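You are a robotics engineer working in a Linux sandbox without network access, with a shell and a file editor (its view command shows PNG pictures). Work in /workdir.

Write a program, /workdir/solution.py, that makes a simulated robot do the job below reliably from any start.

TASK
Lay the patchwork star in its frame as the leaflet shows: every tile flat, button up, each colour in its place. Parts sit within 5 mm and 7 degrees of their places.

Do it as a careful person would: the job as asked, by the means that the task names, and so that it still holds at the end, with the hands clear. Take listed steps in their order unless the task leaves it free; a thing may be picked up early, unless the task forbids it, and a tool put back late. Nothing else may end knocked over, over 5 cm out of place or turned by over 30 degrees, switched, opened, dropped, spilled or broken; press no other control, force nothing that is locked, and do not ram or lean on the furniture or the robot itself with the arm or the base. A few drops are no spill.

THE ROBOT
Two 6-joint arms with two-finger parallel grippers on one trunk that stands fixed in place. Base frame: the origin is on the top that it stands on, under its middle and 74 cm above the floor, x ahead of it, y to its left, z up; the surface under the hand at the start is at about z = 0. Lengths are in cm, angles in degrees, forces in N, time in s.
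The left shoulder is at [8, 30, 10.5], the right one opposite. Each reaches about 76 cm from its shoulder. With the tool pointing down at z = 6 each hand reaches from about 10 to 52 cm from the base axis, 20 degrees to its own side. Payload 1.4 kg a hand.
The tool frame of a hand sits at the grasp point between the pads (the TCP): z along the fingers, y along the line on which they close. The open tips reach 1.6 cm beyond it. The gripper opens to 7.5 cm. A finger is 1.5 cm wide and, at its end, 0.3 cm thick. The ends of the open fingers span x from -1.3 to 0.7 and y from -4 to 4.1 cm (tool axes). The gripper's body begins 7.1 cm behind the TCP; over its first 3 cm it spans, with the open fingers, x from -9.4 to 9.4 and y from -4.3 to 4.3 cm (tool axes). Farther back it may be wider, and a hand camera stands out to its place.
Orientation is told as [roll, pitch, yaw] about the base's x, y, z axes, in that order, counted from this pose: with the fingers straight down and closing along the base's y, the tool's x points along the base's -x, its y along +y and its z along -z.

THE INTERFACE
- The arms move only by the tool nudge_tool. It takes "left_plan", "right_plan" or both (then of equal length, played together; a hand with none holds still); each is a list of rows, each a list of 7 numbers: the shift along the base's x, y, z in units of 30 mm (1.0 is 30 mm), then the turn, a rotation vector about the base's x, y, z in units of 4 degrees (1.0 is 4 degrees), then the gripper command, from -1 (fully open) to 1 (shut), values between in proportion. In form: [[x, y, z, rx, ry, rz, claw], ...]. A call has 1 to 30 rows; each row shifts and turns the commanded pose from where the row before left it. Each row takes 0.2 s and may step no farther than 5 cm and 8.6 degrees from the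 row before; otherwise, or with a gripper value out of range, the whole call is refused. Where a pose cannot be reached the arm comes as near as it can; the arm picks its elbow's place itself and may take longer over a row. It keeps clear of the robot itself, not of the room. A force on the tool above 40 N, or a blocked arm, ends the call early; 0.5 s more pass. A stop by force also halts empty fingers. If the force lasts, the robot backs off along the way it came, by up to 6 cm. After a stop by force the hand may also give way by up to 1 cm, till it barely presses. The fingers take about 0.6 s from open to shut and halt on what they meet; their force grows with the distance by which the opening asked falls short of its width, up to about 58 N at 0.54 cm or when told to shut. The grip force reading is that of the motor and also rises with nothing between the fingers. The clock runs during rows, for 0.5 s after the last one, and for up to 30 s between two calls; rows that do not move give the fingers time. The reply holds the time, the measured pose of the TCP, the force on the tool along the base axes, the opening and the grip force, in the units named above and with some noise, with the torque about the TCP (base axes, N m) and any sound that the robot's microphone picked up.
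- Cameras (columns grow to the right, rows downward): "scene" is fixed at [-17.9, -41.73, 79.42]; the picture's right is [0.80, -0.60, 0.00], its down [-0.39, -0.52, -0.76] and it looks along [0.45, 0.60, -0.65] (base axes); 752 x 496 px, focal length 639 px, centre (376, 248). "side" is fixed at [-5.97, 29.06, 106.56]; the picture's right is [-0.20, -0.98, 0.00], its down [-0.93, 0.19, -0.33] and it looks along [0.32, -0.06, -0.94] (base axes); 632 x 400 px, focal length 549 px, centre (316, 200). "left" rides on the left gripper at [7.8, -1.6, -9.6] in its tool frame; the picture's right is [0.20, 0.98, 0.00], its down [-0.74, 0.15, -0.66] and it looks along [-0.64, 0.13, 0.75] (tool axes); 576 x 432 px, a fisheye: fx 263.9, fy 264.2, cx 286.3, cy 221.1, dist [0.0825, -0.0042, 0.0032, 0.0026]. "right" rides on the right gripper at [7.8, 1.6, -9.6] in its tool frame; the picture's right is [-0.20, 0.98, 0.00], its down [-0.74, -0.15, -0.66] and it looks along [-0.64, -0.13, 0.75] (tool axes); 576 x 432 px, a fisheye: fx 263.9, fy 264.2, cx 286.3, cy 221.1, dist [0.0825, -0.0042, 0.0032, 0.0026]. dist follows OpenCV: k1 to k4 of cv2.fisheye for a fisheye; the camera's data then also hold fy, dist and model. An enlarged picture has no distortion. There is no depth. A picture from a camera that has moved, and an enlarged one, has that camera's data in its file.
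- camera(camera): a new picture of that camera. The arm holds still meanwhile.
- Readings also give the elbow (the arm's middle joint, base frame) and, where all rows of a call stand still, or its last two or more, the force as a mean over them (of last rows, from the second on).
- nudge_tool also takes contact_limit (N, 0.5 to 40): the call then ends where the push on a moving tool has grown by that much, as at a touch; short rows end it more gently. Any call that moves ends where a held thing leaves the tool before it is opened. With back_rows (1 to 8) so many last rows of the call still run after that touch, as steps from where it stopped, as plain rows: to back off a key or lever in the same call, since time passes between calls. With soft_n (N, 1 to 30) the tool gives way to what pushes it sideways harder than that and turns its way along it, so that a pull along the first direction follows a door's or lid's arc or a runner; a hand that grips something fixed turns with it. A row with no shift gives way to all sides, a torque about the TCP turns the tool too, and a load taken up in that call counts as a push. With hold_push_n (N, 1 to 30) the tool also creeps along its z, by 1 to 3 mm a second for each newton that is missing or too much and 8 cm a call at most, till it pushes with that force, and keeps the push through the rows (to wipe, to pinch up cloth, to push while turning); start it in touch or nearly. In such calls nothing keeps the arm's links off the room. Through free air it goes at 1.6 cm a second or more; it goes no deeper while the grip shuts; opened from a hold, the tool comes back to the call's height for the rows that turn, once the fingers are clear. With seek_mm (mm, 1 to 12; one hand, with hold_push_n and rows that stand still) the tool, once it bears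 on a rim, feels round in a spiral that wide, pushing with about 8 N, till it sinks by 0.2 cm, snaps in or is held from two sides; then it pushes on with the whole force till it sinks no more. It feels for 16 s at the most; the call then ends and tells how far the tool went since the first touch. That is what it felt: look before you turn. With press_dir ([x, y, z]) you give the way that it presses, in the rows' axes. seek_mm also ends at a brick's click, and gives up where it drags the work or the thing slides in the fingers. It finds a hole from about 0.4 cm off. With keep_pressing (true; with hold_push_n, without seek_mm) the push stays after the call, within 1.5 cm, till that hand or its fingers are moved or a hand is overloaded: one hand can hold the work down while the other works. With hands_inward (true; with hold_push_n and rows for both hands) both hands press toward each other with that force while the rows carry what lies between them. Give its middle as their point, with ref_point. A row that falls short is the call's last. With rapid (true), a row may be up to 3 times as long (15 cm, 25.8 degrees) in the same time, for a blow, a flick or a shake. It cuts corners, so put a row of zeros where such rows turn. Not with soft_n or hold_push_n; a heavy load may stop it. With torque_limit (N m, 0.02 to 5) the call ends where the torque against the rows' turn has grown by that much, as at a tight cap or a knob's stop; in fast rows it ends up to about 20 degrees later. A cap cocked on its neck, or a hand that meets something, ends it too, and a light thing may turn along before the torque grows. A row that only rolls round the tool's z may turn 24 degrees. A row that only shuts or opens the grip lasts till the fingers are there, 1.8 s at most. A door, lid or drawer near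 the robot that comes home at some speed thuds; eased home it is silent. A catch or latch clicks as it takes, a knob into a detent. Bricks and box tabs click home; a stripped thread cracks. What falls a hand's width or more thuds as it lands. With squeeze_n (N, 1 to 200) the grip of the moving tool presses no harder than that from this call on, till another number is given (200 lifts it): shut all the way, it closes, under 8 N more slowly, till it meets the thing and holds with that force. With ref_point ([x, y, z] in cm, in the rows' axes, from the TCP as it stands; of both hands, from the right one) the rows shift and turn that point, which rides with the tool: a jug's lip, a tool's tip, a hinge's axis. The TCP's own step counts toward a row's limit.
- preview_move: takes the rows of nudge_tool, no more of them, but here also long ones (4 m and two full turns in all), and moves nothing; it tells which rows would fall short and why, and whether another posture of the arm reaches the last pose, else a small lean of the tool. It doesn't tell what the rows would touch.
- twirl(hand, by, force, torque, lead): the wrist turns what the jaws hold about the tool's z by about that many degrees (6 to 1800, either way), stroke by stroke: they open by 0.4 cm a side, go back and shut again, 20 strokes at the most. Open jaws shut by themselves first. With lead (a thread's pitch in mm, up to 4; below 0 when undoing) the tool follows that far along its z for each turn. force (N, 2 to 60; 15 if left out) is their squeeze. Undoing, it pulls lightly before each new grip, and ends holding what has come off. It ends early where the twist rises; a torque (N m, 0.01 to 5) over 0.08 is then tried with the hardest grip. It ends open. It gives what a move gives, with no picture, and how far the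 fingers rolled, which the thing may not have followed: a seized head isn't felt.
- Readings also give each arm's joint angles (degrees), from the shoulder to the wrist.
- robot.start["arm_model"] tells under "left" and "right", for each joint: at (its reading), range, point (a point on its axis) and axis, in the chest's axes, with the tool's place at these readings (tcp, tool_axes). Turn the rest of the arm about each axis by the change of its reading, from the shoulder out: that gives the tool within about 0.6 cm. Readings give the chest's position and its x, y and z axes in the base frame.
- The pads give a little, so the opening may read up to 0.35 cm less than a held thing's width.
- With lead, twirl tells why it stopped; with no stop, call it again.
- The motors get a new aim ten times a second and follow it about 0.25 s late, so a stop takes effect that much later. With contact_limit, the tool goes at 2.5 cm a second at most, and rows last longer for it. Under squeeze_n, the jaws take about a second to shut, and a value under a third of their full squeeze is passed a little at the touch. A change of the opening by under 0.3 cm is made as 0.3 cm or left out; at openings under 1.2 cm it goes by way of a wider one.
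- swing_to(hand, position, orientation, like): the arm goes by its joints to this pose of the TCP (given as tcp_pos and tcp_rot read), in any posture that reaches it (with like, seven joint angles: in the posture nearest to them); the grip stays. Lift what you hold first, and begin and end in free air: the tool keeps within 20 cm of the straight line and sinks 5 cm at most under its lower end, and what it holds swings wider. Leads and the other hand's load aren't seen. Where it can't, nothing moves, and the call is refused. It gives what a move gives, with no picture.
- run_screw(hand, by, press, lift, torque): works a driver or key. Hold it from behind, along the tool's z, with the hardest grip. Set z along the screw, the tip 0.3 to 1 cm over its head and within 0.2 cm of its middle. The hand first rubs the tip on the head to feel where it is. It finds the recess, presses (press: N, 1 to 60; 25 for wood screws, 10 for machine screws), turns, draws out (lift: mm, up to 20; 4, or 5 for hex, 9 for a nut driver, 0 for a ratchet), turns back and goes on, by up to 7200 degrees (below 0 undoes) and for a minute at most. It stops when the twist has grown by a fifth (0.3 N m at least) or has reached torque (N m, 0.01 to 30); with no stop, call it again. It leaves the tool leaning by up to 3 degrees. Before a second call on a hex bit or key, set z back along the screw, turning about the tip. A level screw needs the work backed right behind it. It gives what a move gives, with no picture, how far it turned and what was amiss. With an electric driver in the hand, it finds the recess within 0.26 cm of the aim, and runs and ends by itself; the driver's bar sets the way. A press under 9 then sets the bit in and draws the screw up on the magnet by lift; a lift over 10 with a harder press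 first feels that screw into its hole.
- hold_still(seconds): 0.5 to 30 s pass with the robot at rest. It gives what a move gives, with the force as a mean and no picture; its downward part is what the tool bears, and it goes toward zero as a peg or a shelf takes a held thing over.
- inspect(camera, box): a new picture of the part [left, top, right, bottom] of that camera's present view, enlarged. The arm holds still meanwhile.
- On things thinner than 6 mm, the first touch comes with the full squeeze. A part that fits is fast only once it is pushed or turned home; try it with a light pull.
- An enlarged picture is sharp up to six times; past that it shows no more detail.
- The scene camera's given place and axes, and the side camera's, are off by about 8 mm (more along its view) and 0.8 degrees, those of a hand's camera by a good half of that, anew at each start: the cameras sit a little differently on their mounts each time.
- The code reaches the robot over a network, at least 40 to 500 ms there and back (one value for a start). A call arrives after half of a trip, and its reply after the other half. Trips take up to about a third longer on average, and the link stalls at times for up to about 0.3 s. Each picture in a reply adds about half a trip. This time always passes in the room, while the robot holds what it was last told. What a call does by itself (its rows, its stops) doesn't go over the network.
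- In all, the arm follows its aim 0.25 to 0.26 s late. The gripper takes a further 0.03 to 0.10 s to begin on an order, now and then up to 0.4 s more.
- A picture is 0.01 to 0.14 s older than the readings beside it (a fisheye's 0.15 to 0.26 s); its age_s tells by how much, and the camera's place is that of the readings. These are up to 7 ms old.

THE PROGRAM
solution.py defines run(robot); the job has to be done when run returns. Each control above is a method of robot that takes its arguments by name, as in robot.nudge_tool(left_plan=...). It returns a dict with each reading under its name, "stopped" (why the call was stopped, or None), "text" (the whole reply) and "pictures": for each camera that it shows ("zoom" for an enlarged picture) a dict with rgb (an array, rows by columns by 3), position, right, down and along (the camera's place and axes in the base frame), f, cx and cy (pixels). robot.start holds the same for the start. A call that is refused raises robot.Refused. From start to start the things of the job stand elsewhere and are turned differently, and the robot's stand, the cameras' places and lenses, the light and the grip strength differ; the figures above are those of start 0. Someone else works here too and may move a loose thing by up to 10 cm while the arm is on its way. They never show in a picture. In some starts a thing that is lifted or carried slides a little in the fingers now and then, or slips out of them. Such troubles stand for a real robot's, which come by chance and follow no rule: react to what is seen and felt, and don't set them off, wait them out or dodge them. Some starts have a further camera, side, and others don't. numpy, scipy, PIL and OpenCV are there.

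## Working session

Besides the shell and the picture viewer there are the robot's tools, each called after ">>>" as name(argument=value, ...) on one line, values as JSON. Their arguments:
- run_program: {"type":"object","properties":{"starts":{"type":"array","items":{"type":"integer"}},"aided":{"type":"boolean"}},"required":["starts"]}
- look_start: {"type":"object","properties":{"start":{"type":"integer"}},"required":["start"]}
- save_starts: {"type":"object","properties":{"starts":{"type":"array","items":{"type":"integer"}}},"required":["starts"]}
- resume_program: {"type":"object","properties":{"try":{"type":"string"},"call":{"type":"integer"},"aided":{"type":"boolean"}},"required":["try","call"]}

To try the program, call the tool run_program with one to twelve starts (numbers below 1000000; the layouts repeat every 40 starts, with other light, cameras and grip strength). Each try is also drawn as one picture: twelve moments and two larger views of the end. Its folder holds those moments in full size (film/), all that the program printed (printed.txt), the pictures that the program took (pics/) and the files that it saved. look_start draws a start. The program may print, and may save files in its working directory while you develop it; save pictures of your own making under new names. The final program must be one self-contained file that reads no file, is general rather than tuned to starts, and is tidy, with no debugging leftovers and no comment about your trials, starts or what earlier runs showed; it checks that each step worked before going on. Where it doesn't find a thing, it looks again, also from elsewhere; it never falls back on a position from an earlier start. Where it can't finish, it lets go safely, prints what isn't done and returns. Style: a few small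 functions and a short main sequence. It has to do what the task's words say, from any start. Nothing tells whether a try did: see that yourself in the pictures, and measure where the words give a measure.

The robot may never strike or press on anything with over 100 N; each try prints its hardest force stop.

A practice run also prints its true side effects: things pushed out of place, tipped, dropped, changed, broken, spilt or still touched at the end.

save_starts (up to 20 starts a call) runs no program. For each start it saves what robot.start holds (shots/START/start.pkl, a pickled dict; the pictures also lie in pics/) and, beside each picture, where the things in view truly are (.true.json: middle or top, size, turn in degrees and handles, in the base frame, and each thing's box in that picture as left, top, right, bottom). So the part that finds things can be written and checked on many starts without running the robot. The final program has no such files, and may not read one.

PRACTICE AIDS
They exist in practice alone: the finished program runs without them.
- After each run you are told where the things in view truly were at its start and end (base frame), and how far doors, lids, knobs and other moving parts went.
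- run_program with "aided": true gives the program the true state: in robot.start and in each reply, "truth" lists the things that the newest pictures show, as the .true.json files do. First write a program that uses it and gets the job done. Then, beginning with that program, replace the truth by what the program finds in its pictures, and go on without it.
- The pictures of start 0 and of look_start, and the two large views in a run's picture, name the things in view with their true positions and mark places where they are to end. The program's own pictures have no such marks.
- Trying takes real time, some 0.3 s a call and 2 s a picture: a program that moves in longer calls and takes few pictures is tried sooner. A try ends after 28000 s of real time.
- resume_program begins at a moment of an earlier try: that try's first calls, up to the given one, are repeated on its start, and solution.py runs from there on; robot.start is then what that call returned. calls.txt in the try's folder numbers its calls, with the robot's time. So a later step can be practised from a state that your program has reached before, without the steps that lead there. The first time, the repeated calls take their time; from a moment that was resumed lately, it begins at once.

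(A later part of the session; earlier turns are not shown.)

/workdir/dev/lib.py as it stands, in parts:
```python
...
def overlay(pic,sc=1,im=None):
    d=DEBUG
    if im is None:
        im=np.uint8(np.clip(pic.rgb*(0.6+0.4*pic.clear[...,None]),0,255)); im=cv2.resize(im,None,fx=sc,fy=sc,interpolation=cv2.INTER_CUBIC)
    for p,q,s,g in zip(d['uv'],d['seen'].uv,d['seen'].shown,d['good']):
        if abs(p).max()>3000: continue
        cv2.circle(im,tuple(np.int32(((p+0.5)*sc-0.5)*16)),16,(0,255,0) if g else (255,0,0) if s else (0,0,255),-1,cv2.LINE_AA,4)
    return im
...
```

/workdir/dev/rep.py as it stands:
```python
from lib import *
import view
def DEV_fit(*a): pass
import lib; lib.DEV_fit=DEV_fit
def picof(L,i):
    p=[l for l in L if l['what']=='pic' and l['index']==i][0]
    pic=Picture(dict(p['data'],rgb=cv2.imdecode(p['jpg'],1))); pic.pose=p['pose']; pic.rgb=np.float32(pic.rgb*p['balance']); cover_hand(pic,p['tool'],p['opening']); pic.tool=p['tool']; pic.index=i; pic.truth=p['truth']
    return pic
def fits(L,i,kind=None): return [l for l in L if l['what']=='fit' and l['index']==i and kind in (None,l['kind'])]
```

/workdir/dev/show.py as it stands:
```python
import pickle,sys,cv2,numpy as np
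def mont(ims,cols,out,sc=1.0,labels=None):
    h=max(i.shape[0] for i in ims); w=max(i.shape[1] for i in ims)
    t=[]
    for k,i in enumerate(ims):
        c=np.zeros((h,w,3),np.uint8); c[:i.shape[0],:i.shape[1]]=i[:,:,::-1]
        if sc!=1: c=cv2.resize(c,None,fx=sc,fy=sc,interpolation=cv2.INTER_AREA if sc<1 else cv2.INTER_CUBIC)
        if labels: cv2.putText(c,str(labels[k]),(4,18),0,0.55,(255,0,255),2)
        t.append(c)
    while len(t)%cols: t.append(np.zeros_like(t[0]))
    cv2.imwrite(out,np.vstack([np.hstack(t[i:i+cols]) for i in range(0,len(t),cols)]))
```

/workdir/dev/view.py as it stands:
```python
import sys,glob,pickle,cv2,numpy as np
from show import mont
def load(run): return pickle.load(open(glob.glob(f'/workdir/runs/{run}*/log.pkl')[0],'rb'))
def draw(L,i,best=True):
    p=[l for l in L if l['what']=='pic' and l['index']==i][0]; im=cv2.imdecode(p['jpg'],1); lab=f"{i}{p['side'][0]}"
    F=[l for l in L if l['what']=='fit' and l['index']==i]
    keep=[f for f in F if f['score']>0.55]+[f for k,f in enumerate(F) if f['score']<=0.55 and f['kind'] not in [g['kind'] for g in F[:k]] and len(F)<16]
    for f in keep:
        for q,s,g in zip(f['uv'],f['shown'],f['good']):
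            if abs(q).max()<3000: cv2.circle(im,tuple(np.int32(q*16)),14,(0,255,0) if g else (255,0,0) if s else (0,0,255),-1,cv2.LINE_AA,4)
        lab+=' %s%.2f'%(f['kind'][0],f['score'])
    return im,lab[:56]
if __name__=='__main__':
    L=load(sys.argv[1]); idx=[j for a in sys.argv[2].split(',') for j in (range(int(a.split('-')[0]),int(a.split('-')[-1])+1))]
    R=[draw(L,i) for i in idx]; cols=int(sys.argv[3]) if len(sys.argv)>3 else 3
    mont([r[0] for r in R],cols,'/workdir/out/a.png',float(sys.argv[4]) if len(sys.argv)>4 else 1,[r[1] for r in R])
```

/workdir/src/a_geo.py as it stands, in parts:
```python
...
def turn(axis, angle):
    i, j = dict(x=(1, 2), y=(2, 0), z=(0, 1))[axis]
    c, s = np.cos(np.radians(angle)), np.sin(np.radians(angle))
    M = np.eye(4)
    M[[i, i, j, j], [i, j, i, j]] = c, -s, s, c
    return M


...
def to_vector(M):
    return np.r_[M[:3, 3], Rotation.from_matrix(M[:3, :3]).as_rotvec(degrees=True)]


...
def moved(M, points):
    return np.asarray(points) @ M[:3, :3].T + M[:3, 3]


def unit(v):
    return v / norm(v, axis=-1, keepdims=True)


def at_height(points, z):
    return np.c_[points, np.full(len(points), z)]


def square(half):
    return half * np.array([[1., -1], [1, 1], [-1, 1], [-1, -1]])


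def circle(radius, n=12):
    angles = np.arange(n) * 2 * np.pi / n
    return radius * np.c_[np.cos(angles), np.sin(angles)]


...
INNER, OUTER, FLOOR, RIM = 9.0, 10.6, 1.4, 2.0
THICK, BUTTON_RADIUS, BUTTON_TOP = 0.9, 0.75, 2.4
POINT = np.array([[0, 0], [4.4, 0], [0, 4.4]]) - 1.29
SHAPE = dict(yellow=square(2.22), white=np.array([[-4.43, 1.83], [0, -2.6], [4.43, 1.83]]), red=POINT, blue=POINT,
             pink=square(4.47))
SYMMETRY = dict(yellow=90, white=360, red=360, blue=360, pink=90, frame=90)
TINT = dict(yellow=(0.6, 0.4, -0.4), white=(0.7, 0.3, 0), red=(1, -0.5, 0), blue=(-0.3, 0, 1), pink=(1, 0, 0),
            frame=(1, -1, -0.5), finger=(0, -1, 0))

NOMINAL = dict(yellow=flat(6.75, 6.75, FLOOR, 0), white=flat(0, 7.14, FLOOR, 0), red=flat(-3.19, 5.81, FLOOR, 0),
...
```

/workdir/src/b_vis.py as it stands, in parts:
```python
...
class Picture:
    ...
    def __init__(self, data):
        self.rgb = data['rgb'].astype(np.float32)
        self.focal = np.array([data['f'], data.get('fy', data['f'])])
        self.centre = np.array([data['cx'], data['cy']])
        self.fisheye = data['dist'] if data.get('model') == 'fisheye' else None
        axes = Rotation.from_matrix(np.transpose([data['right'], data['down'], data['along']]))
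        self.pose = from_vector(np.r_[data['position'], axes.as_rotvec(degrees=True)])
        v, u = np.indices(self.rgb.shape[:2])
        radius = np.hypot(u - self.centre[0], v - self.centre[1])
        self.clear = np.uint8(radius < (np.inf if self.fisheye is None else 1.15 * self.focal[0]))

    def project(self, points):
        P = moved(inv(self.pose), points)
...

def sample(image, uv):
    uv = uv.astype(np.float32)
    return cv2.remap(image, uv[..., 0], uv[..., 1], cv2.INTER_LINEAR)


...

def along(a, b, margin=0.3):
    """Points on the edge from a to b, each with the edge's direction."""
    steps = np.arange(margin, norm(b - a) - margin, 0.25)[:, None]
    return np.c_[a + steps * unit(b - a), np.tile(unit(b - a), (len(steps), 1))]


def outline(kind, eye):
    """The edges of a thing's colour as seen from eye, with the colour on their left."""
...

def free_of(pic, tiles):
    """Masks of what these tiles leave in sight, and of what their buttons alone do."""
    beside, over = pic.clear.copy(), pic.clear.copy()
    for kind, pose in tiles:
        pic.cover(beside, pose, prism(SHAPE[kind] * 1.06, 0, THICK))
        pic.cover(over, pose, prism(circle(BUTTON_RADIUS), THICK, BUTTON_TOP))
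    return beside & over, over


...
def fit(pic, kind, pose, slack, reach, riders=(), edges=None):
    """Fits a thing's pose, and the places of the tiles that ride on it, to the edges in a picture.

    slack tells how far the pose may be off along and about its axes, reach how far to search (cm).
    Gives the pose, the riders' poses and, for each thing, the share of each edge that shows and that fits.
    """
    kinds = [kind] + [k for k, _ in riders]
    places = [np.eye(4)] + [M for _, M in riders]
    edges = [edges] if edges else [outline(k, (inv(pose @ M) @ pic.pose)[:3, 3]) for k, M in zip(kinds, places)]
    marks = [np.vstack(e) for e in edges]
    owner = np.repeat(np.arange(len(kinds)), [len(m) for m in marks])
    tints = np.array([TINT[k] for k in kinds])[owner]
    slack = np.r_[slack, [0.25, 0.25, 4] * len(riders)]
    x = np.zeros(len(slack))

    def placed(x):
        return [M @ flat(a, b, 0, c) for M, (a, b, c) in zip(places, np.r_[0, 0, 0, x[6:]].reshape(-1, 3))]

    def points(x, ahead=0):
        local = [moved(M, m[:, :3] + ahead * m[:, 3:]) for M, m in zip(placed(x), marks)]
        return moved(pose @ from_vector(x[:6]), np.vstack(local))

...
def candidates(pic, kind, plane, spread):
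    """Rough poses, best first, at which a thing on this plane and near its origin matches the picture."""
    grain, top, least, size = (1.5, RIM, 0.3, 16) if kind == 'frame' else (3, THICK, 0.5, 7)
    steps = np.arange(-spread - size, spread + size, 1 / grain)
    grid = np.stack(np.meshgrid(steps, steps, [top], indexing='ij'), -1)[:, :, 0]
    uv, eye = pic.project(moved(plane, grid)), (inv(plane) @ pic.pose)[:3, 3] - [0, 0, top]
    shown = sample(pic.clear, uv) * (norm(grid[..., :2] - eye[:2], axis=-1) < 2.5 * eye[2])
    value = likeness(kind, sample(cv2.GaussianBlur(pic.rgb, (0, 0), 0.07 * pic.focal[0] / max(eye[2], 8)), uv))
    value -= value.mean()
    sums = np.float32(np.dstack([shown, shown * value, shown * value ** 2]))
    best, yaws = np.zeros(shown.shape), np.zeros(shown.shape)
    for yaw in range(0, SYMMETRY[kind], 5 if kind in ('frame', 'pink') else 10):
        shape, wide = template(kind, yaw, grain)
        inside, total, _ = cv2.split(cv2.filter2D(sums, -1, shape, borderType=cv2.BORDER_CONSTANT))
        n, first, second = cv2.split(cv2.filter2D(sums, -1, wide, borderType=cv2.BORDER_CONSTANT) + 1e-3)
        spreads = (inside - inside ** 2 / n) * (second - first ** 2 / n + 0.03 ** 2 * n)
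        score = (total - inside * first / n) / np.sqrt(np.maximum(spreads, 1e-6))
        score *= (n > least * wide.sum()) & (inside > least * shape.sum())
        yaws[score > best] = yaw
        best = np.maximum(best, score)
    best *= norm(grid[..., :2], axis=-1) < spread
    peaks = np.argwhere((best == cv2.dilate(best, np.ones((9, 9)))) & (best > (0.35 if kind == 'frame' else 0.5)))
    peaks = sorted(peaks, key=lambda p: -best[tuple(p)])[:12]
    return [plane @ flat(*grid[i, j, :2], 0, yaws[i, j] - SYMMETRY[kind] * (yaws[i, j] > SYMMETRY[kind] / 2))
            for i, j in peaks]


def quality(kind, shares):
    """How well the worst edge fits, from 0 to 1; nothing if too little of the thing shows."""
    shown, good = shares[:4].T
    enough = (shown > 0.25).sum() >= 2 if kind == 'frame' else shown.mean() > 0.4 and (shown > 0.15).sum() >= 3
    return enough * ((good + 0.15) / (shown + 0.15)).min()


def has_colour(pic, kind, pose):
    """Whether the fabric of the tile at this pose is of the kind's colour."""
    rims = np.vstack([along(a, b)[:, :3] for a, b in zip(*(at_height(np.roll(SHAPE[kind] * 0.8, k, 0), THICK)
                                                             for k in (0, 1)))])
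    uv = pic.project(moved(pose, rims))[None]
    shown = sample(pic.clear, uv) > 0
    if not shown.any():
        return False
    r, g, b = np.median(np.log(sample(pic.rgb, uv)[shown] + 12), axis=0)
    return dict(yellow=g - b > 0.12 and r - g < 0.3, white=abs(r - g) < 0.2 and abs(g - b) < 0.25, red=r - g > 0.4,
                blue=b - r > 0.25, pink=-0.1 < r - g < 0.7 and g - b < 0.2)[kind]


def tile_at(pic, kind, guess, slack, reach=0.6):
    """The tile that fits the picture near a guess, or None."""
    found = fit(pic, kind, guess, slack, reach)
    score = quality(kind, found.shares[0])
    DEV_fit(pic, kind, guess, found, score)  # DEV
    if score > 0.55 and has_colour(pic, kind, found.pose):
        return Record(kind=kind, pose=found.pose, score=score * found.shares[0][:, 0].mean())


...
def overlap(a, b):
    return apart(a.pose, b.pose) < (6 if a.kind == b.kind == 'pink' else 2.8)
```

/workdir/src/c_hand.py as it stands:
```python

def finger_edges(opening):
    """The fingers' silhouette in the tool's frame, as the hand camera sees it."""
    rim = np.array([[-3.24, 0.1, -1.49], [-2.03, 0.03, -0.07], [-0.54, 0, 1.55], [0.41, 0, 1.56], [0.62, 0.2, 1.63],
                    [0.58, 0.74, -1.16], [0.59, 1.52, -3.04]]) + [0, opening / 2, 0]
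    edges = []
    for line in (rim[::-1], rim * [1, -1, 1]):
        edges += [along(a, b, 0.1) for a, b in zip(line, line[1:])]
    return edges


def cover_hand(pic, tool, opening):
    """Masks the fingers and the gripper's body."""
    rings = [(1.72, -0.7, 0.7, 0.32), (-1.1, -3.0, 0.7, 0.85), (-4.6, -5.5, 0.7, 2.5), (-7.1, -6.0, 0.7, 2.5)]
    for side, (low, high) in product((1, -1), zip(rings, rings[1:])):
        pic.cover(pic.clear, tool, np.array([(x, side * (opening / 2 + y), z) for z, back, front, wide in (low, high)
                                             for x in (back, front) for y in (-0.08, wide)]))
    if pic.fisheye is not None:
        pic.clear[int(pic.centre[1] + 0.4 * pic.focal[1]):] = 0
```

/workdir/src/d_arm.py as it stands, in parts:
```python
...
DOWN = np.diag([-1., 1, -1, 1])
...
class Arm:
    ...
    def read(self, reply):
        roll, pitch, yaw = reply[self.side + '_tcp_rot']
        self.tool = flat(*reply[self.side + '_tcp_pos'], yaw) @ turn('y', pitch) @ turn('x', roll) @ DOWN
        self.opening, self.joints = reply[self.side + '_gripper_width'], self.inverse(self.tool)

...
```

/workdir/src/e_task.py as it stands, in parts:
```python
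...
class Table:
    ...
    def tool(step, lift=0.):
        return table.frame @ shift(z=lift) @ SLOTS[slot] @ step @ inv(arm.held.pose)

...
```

```bash
cd /workdir/dev; python - <<'E'
from rep import *
L=view.load('008')
def edges_nonear(eye):
    E=outline('frame',eye); return [e for e in E if e[0,2]>0.1]
idx=[i for i in range(2,74) if fits(L,i,'frame')]
for i in (2,38,36,34,43,48):
    pic=picof(L,i); F=fits(L,i,'frame')
    if not F: continue
    for f in fits(L,i,'yellow')[:1]: pic.clear=free_of(pic,[('yellow',f['pose'])])[0]
    F0=F=F[0]['pose']; 
    for reach in (1.2,.35): 
        r=fit(pic,'frame',F,(1,1,.8,2,2,4),reach,edges=edges_nonear((inv(F)@pic.pose)[:3,3])); F=r.pose
    print(i,to_vector(F0),to_vector(F),r.shares[0].T)
    for k in range(4):
        R=F@turn('z',90*k); e=(inv(R)@pic.pose)[:3,3]
        if e[0]>OUTER:
            out=[]
            for z in np.arange(3.2,-1.01,-0.4):
                pts=moved(R,[(OUTER,y,z) for y in np.arange(-8,8,0.25)]); uv=pic.project(pts)[None]; ok=sample(pic.clear,uv)>0
                out.append('%.1f:%s'%(z,','.join('%d'%c for c in np.median(sample(pic.rgb,uv)[ok],0))))
            print('  ',' '.join(out))
E
```

```text
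2 [25.47 -0.86 -0.42  1.55 -0.06  3.87] [25.47 -0.86 -0.41  1.56 -0.05  3.87] [[0.69 0.63 0.93 0.74 0.77 0.63 1.  ]
 [0.63 0.59 0.9  0.73 0.74 0.61 0.94]]
   3.2:154,118,101 2.8:128,101,84 2.4:104,82,65 2.0:90,78,60 1.6:91,86,67 1.2:96,97,79 0.8:96,103,86 0.4:90,106,88 0.0:85,105,89 -0.4:81,108,91 -0.8:81,110,95
38 [24.68 -0.75 -0.1   0.95 -1.09  0.75] [24.67 -0.77 -0.1   0.85 -1.05  0.73] [[0.63 0.06 1.   0.6  0.   0.63 1.  ]
 [0.59 0.   0.89 0.6  0.   0.56 0.84]]
   3.2:87,64,52 2.8:85,63,50 2.4:77,60,49 2.0:62,54,44 1.6:59,57,45 1.2:65,69,58 0.8:63,71,60 0.4:57,67,59 0.0:50,67,60 -0.4:46,64,60 -0.8:46,66,61
36 [24.78 -0.58  0.    1.05 -1.06  0.76] [24.79 -0.77 -0.01  0.93 -1.11  0.69] [[0.67 0.06 1.   0.7  0.   0.61 1.  ]
 [0.64 0.   0.89 0.67 0.   0.6  0.87]]
   3.2:88,62,50 2.8:82,61,47 2.4:75,59,47 2.0:67,59,48 1.6:67,66,55 1.2:70,72,61 0.8:66,70,62 0.4:57,69,60 0.0:52,66,60 -0.4:49,63,57 -0.8:44,61,55
34 [24.83 -0.66 -0.12  0.78 -1.39  0.85] [24.8  -0.89  0.04  0.67 -0.43  0.71] [[0.66 0.07 1.   0.99 0.04 0.66 1.  ]
 [0.59 0.05 0.87 0.66 0.04 0.59 0.76]]
   3.2:84,62,49 2.8:80,60,48 2.4:73,59,46 2.0:63,55,41 1.6:62,58,46 1.2:66,68,58 0.8:66,73,61 0.4:59,73,64 0.0:54,72,66 -0.4:52,72,67 -0.8:51,72,66
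```

View /workdir/runs/008_start6/film/06_171s.png

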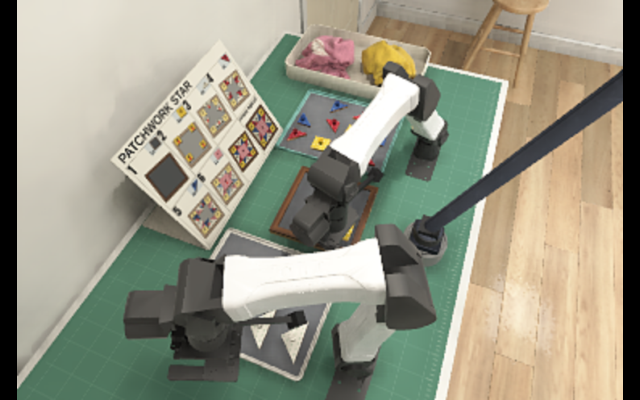

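```bash
cd /workdir/dev; python - <<'E'
import cv2,numpy as np
from show import mont
a=cv2.imread('/workdir/shots/0/pics/000_scene.png')[:,:,::-1]; b=cv2.imread('/workdir/shots/0/pics/000_side.png')[:,:,::-1]
b2=cv2.resize(b[0:260,372:632],None,fx=3,fy=3,interpolation=cv2.INTER_CUBIC)
a2=cv2.resize(a[110:370,340:600],None,fx=3,fy=3,interpolation=cv2.INTER_CUBIC)
mont([a2,b2],2,'/workdir/out/a.png')
E
```

```text
(no output)
```

View /workdir/out/a.png

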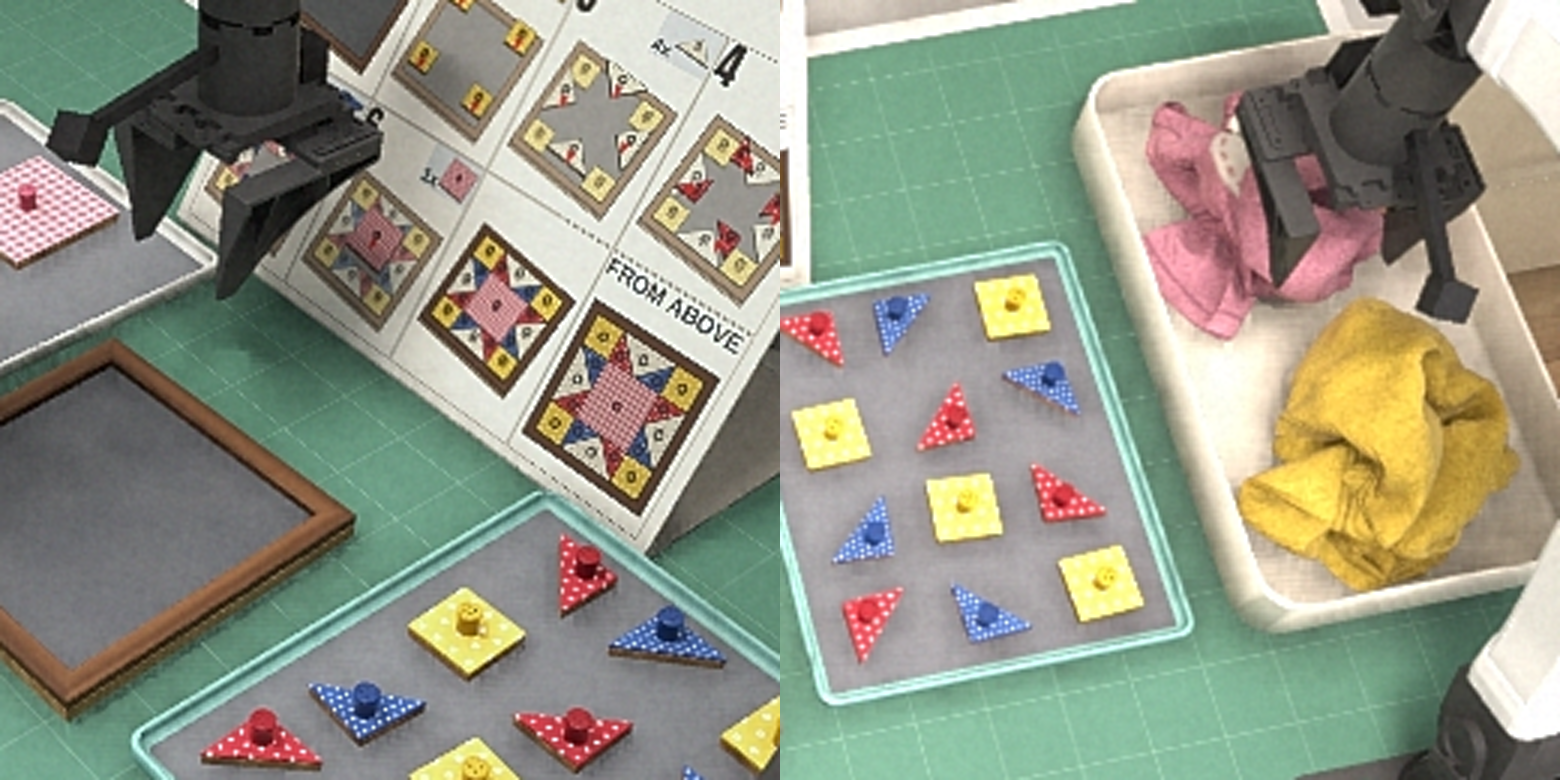

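```bash
cd /workdir/src; cp -r ../src ../src_bak1; python - <<'E'
import re
s=open('a_geo.py').read()
s=s.replace('''THICK, BUTTON_RADIUS, BUTTON_TOP = 0.9, 0.75, 2.4
''','''SEAM, THICK, BUTTON_RADIUS, BUTTON_TOP = 0.72, 0.9, 0.75, 2.4
''')
s=s.replace('''TINT = dict(yellow=(0.6, 0.4, -0.4), white=(0.7, 0.3, 0), red=(1, -0.5, 0), blue=(-0.3, 0, 1), pink=(1, 0, 0),
            frame=(1, -1, -0.5), finger=(0, -1, 0))
''','''
# Weights of red, green and blue that fall at a thing's rim, and at the seam from a tile's fabric to its wood.
TINT = dict(yellow=(0.6, 0.4, -0.4), white=(0.7, 0.3, 0), red=(1, -0.5, 0), blue=(-0.3, 0, 1), pink=(1, 0, 0),
            frame=(1, -1, -0.5), finger=(0, -1, 0))
SEAM_TINT = dict(yellow=(-1.66, 2, -0.34), white=(-1, 0, 1), red=(0, -1.5, 1.5), blue=(-0.5, -0.5, 1), pink=(0, -1.5, 1.5))
''')
s=s.replace('''def circle(radius''','''def sides(corners):
    return zip(corners, np.roll(corners, -1, 0))


def outside(corners, point):
    """How far a point lies beyond each side of a polygon."""
    return np.array([np.linalg.det([point[:2] - a, unit(b - a)]) for a, b in sides(corners)])


def circle(radius''')
open('a_geo.py','w').write(s)

s=open('b_vis.py').read()
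a=s.index('def along('); b=s.index('def free_of(')
s=s[:a]+'''def along(a, b, tint, margin=0.3):
    """Points on the edge from a to b, each with the edge's direction and the tint that is high on its left."""
    steps = np.arange(margin, norm(b - a) - margin, 0.25)[:, None]
    return np.c_[a + steps * unit(b - a), np.tile([*unit(b - a), *tint], (len(steps), 1))]


def outline(pic, kind, pose, neighbours):
    """The sharp edges of a thing in this picture. Where a tile shows its side, that is the seam."""
    eye, edges = (inv(pose) @ pic.pose)[:3, 3], []
    if kind == 'frame':
        outer, inner = square(OUTER), square(INNER)[::-1]
        return ([along(*at_height(side, RIM), TINT[kind]) for side, d in zip(sides(outer), outside(outer, eye)) if d < 0.5]
                + [along(*at_height(side, FLOOR if d > 0 else RIM), TINT[kind])
                   for side, d in zip(sides(inner), outside(inner, eye))])
    for (a, b), d in zip(sides(SHAPE[kind]), outside(SHAPE[kind], eye)):
        before = [*((a + b) / 2 + 0.4 * unit(b - a)[::-1] * [1, -1]), 0.55]
        bare = (SEAM * d * pic.focal[0] / norm(eye - before) ** 2 > 2
                and not any(fills(k, moved(inv(M) @ pose, before)) for k, M in neighbours))
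        edges.append(along(*at_height([a, b], SEAM if bare else THICK), (SEAM_TINT if bare else TINT)[kind]))
    return edges


def fills(kind, point):
    """Whether a point, in a thing's own axes, lies within it."""
    if kind == 'frame':
        return point[2] < RIM + 0.2 and abs(point[:2]).max() > INNER
    return point[2] < THICK and outside(SHAPE[kind], point).max() < 0


'''+s[b:]
s=s.replace('''    edges = [edges] if edges else [outline(k, (inv(pose @ M) @ pic.pose)[:3, 3]) for k, M in zip(kinds, places)]
''','''    things = [(k, pose @ M) for k, M in zip(kinds, places)]
    edges = [edges] if edges else [outline(pic, *thing, things if riders else pic.neighbours) for thing in things]
''')
s=s.replace('''    tints = np.array([TINT[k] for k in kinds])[owner]
    slack = np.r_[slack, [0.25, 0.25, 4] * len(riders)]
''','''    tints = np.vstack(marks)[:, 6:]
    slack = np.r_[slack, [0.12, 0.12, 2] * len(riders)]
''')
s=s.replace("ahead * m[:, 3:])","ahead * m[:, 3:6])")
s=s.replace('''        self.clear = np.uint8(radius < (np.inf if self.fisheye is None else 1.15 * self.focal[0]))
''','''        self.clear = np.uint8(radius < (np.inf if self.fisheye is None else 1.15 * self.focal[0]))
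        self.neighbours = []
''')
s=s.replace('''def sample(image, uv):''','''def ground(half, grain, z):
    steps = np.arange(-half, half, 1 / grain)
    return np.stack(np.meshgrid(steps, steps, [z], indexing='ij'), -1)[:, :, 0]


def sample(image, uv):''')
s=s.replace('''    steps = np.arange(-spread - size, spread + size, 1 / grain)
    grid = np.stack(np.meshgrid(steps, steps, [top], indexing='ij'), -1)[:, :, 0]
''','''    grid = ground(spread + size, grain, top)
''')
a=s.index('def quality('); b=s.index('def tile_at(')
s=s[:a]+'''def quality(kind, shares):
    """How well a thing's edges fit, from 0 to 1; nothing if too little of it shows."""
    shown, good = shares.T
    if kind == 'frame':
        return (good[:-4].sum() > 0.7 and (good[:-4] > 0.2).sum() >= 2) * good.sum() / (shown.sum() + 0.1)
    return (shown.mean() > 0.4 and (shown > 0.15).sum() >= 3) * ((good + 0.15) / (shown + 0.15)).min()


def has_colour(pic, kind, pose):
    """Whether the fabric of the tile at this pose is of the kind's colour."""
    points = np.vstack([np.linspace(a, b, 12) for a, b in sides(at_height(SHAPE[kind] * 0.8, THICK))])
    uv = pic.project(moved(pose, points))[None]
    colours = sample(pic.rgb, uv)[sample(pic.clear, uv) > 0]
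    if not len(colours):
        return False
    r, g, b = np.median(np.log(colours + 12), axis=0)
    return dict(yellow=g - b > (0.12 if g < 5.5 else 0.02) and r - g < 0.3, white=abs(r - g) < 0.2 and abs(g - b) < 0.25,
                red=r - g > 0.4, blue=b - r > 0.25, pink=-0.1 < r - g < 0.7 and g - b < 0.2)[kind]


'''+s[b:]
s=s.replace('''(6 if a.kind == b.kind == 'pink' else 2.8)
''','''(5.3 if 'pink' in (a.kind, b.kind) else 2.8)


def bare_spots(pic, plane, radius):
    """The points round a plane's origin about which the picture shows a plain surface as far as the radius."""
    grid = moved(plane, ground(22, 3, 0))
    uv = pic.project(grid)
    steps = cv2.morphologyEx(np.log(sample(cv2.GaussianBlur(pic.rgb, (0, 0), 1.5), uv) + 12), cv2.MORPH_GRADIENT, None)
    plain = np.pad(np.uint8(steps.max(2) < 0.2) & sample(pic.clear, uv), 1)
    return grid[cv2.distanceTransform(plain, cv2.DIST_L2, 5)[1:-1, 1:-1] > 3 * radius]
''')
open('b_vis.py','w').write(s)
s=open('c_hand.py').read()
s=s.replace("along(a, b, 0.1)","along(a, b, TINT['finger'], 0.1)")
open('c_hand.py','w').write(s)
E
cd ../dev; python - <<'E'
from rep import *
L=view.load('008')
ims=[];labs=[]
for i in (16,17,18,19,20,21,22,23,24,25,26,27,28,29,32,33,34,35,36,37,38,39,42,43,44,47,48,49):
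    pic=picof(L,i); f=fits(L,i,'yellow')[0]
    r=fit(pic,'yellow',f['guess'],(0.4,0.4,0.3,2,2,3),0.4)
    print(i,'z' if pic.fisheye is None else 'f',to_vector(inv(DOWN)@inv(pic.tool@inv(DOWN)@DOWN)@r.pose)*1, '%.2f'%quality('yellow',r.shares[0]),has_colour(pic,'yellow',r.pose), 'old',to_vector(inv(DOWN)@inv(pic.tool)@f['pose'])[:3])
    if i in (16,20,22,21,44,38): ims.append(overlay(pic)); labs.append(str(i))
mont(ims,3,'/workdir/out/a.png',1,labs)
E
```

```text
16 z [ 0.3  -0.   -3.09 -0.37  0.   15.2 ] 0.89 True old [ 0.19  0.02 -2.98]
17 z [ 0.52  0.03 -2.57  0.17  0.49 15.32] 0.89 True old [ 0.22  0.04 -2.33]
18 f [ 0.48  0.07 -2.38  1.23 -3.2  15.24] 0.37 True old [ 0.39  0.05 -2.38]
19 f [ 0.51  0.07 -2.38  1.73 -3.03 15.36] 0.37 True old [ 0.4   0.03 -2.46]
20 z [ 0.56  0.01 -2.61 -0.05 -0.1  14.96] 1.00 True old [ 0.21  0.04 -2.32]
21 f [ 0.56  0.03 -2.56  0.48 -1.42 15.19] 0.69 True old [ 0.45  0.05 -2.44]
22 z [ 0.58  0.02 -2.62  0.52 -0.66 15.02] 0.89 True old [ 0.27  0.04 -2.36]
23 z [ 0.57  0.03 -2.61  0.57 -0.79 15.16] 0.78 True old [ 0.23  0.07 -2.31]
24 f [ 0.5   0.09 -2.4   1.9  -3.3  15.56] 0.37 True old [ 0.39  0.06 -2.43]
25 z [ 0.56  0.03 -2.6   0.74 -0.59 15.29] 0.78 True old [ 0.21  0.07 -2.3 ]
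26 f [ 0.51  0.09 -2.36  2.27 -3.7  15.66] 0.37 True old [ 0.39  0.07 -2.38]
27 z [ 0.57  0.03 -2.61  0.68 -0.62 15.09] 0.95 True old [ 0.21  0.07 -2.3 ]
28 f [ 0.54  0.09 -2.4   2.42 -3.4  15.47] 0.37 True old [ 0.43  0.05 -2.45]
29 z [ 0.59  0.03 -2.61  0.87 -1.09 15.2 ] 0.84 True old [ 0.28  0.04 -2.36]
32 z [  0.21   0.16  -3.05   0.06  -0.1  105.52] 0.93 True old [ 0.1   0.19 -2.94]
33 z [  0.43  -0.    -2.68   0.11   0.92 104.92] 1.00 True old [ 0.11  0.02 -2.41]
34 f [  0.39   0.05  -2.51  -1.22  -1.92 105.15] 0.32 True old [ 0.28  0.01 -2.54]
35 z [  0.43  -0.    -2.68   0.01   0.64 104.99] 1.00 False old [ 0.1   0.03 -2.4 ]
36 f [  0.4   -0.    -2.64  -1.11   0.23 105.2 ] 0.73 True old [ 0.31  0.04 -2.45]
37 z [  0.44  -0.    -2.69   0.23   0.64 104.96] 1.00 True old [ 0.09  0.02 -2.39]
38 f [  0.45   0.03  -2.62  -0.94  -1.83 104.9 ] 0.62 True old [ 0.38  0.04 -2.56]
39 z [  0.53   0.04  -2.68  -0.08  -1.59 104.82] 0.84 True old [ 0.43  0.06 -2.59]
42 z [ -0.24   0.32  -2.1    3.38   6.34 104.75] 0.62 False old [-0.01  0.02 -2.52]
43 f [  0.28   0.01  -2.73  -0.98   0.76 104.83] 0.65 True old [ 0.17  0.01 -2.65]
44 z [ -0.19   0.34  -2.13   1.63   5.41 105.13] 0.42 False old [-0.02  0.02 -2.5 ]
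47 z [  0.42   0.    -2.76   0.22   0.99 104.47] 1.00 True old [ 0.1   0.03 -2.49]
48 f [  0.37   0.06  -2.52  -1.47  -2.94 104.69] 0.32 True old [ 0.28  0.03 -2.58]
49 z [  0.43   0.    -2.76  -0.16   0.83 104.47] 0.88 True old [ 0.09  0.03 -2.48]
```

View /workdir/out/a.png

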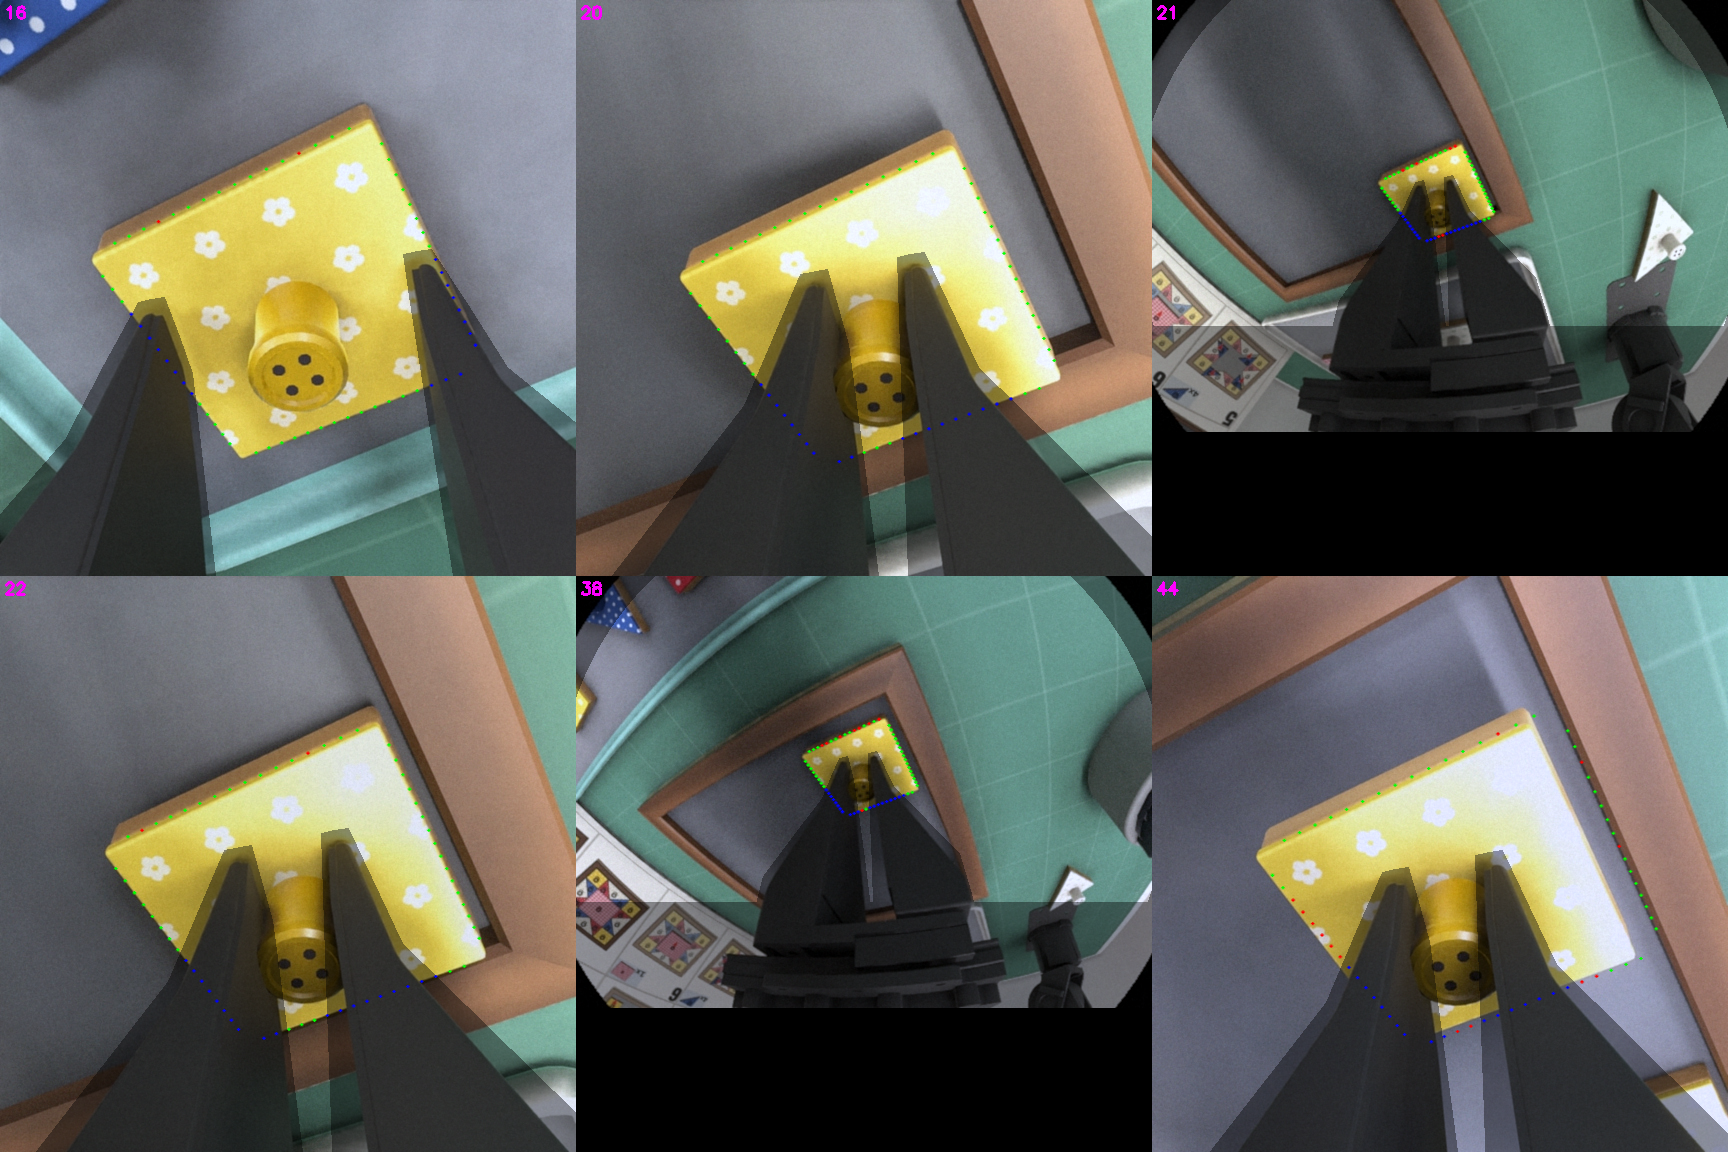

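```bash
cd /workdir/dev; python - <<'E'
from rep import *
L=view.load('008')
for zi,fi in ((20,19),(20,18),(35,34),(37,38)):
    z=picof(L,zi); r=fit(z,'yellow',fits(L,zi,'yellow')[0]['guess'],(0.4,0.4,0.3,2,2,3),0.4); H=inv(z.tool)@r.pose
    for pic in (z,picof(L,fi)):
        M=pic.tool@H; eye=(inv(M)@pic.pose)[:3,3]; d=outside(SHAPE['yellow'],eye); k=d.argmax(); a,b=list(sides(SHAPE['yellow']))[k]
        print(pic.index,d)
        for zz in np.arange(1.5,-0.7,-0.15):
            pts=moved(M,at_height(np.linspace(a*.8+b*.2,a*.2+b*.8,20),zz)); uv=pic.project(pts)[None]; c=np.mean(sample(pic.rgb,uv)[0],0)
            print('  %.2f'%zz,c.round(),'seam %.0f own %.0f'%(c@SEAM_TINT['yellow'],c@TINT['yellow']),end='' if round(zz/.15)%2 else '\n')
        print()
    if zi==35: break
E
```

```text
20 [-9.27  1.27  4.83 -5.71]
  1.50 [237. 233. 151.] seam 21 own 175
  1.35 [238. 236. 158.] seam 23 own 174  1.20 [238. 237. 162.] seam 24 own 173
  1.05 [241. 242. 174.] seam 25 own 171  0.90 [242. 237. 143.] seam 25 own 183
  0.75 [215. 184.  78.] seam -14 own 171  0.60 [171. 131.  82.] seam -48 own 122
  0.45 [161. 123.  79.] seam -48 own 115  0.30 [160. 123.  79.] seam -48 own 114
  0.15 [141. 115.  87.] seam -34 own 95  0.00 [63. 62. 62.] seam -2 own 37
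  -0.15 [64. 64. 64.] seam -2 own 38  -0.30 [66. 65. 66.] seam -2 own 39
  -0.45 [68. 67. 69.] seam -2 own 40  -0.60 [72. 71. 73.] seam -2 own 42

19 [-9.27  1.27  4.83 -5.71]
  1.50 [216. 195.  83.] seam 4 own 174
  1.35 [218. 197.  76.] seam 5 own 179  1.20 [221. 200.  75.] seam 8 own 182
  1.05 [223. 202.  78.] seam 8 own 183  0.90 [218. 195.  80.] seam 1 own 177
  0.75 [182. 156.  63.] seam -11 own 146  0.60 [142. 114.  50.] seam -24 own 110
  0.45 [119.  90.  49.] seam -34 own 88  0.30 [113.  86.  55.] seam -35 own 80
  0.15 [104.  82.  59.] seam -29 own 72  0.00 [74. 61. 48.] seam -18 own 49
  -0.15 [51. 46. 42.] seam -7 own 32  -0.30 [47. 46. 47.] seam -2 own 28
  -0.45 [47. 47. 50.] seam -1 own 27  -0.60 [50. 50. 53.] seam -1 own 29

20 [-9.27  1.27  4.83 -5.71]
  1.50 [237. 233. 151.] seam 21 own 175
  1.35 [238. 236. 158.] seam 23 own 174  1.20 [238. 237. 162.] seam 24 own 173
  1.05 [241. 242. 174.] seam 25 own 171  0.90 [242. 237. 143.] seam 25 own 183
  0.75 [215. 184.  78.] seam -14 own 171  0.60 [171. 131.  82.] seam -48 own 122
  0.45 [161. 123.  79.] seam -48 own 115  0.30 [160. 123.  79.] seam -48 own 114
  0.15 [141. 115.  87.] seam -34 own 95  0.00 [63. 62. 62.] seam -2 own 37
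  -0.15 [64. 64. 64.] seam -2 own 38  -0.30 [66. 65. 66.] seam -2 own 39
  -0.45 [68. 67. 69.] seam -2 own 40  -0.60 [72. 71. 73.] seam -2 own 42

18 [-9.27  1.27  4.83 -5.71]
  1.50 [221. 192.  85.] seam -10 own 175
  1.35 [224. 194.  77.] seam -9 own 181  1.20 [227. 197.  78.] seam -8 own 184
  1.05 [229. 201.  81.] seam -7 own 185  0.90 [223. 194.  81.] seam -10 own 179
  0.75 [192. 161.  67.] seam -20 own 153  0.60 [156. 123.  56.] seam -32 own 120
  0.45 [133.  98.  54.] seam -43 own 98  0.30 [126.  92.  60.] seam -45 own 89
  0.15 [118.  91.  69.] seam -37 own 80  0.00 [90. 74. 63.] seam -24 own 59
  -0.15 [68. 61. 61.] seam -12 own 41  -0.30 [64. 62. 67.] seam -7 own 36
  -0.45 [65. 63. 70.] seam -5 own 36  -0.60 [65. 64. 70.] seam -4 own 36

35 [ 1.2   4.82 -5.64 -9.26]
  1.50 [225. 224. 148.] seam 24 own 166
  1.35 [226. 226. 154.] seam 25 own 164  1.20 [227. 228. 160.] seam 25 own 163
  1.05 [227. 230. 173.] seam 25 own 159  0.90 [229. 226. 139.] seam 25 own 172
  0.75 [210. 187.  86.] seam -3 own 166  0.60 [181. 148. 103.] seam -39 own 126
  0.45 [183. 152. 108.] seam -37 own 127  0.30 [181. 150. 107.] seam -37 own 126
  0.15 [150. 131. 109.] seam -25 own 99  0.00 [ 96.  98. 108.] seam -1 own 53
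  -0.15 [ 95.  96. 107.] seam -1 own 52  -0.30 [ 96.  97. 108.] seam -2 own 53
  -0.45 [ 95.  97. 108.] seam -1 own 52  -0.60 [ 95.  97. 108.] seam -1 own 53

34 [ 1.2   4.82 -5.64 -9.26]
  1.50 [196. 174.  75.] seam -2 own 157
  1.35 [198. 176.  69.] seam -1 own 161  1.20 [200. 178.  68.] seam -0 own 164
  1.05 [201. 179.  71.] seam -0 own 164  0.90 [190. 169.  69.] seam -2 own 154
  0.75 [162. 140.  60.] seam -11 own 129  0.60 [137. 112.  57.] seam -22 own 104
  0.45 [125. 100.  62.] seam -29 own 90  0.30 [123.  99.  71.] seam -30 own 85
  0.15 [109.  91.  72.] seam -24 own 73  0.00 [79. 70. 61.] seam -14 own 51
  -0.15 [61. 58. 58.] seam -6 own 36  -0.30 [57. 57. 64.] seam -3 own 32
  -0.45 [58. 59. 66.] seam -1 own 32  -0.60 [58. 60. 67.] seam -0 own 32
```

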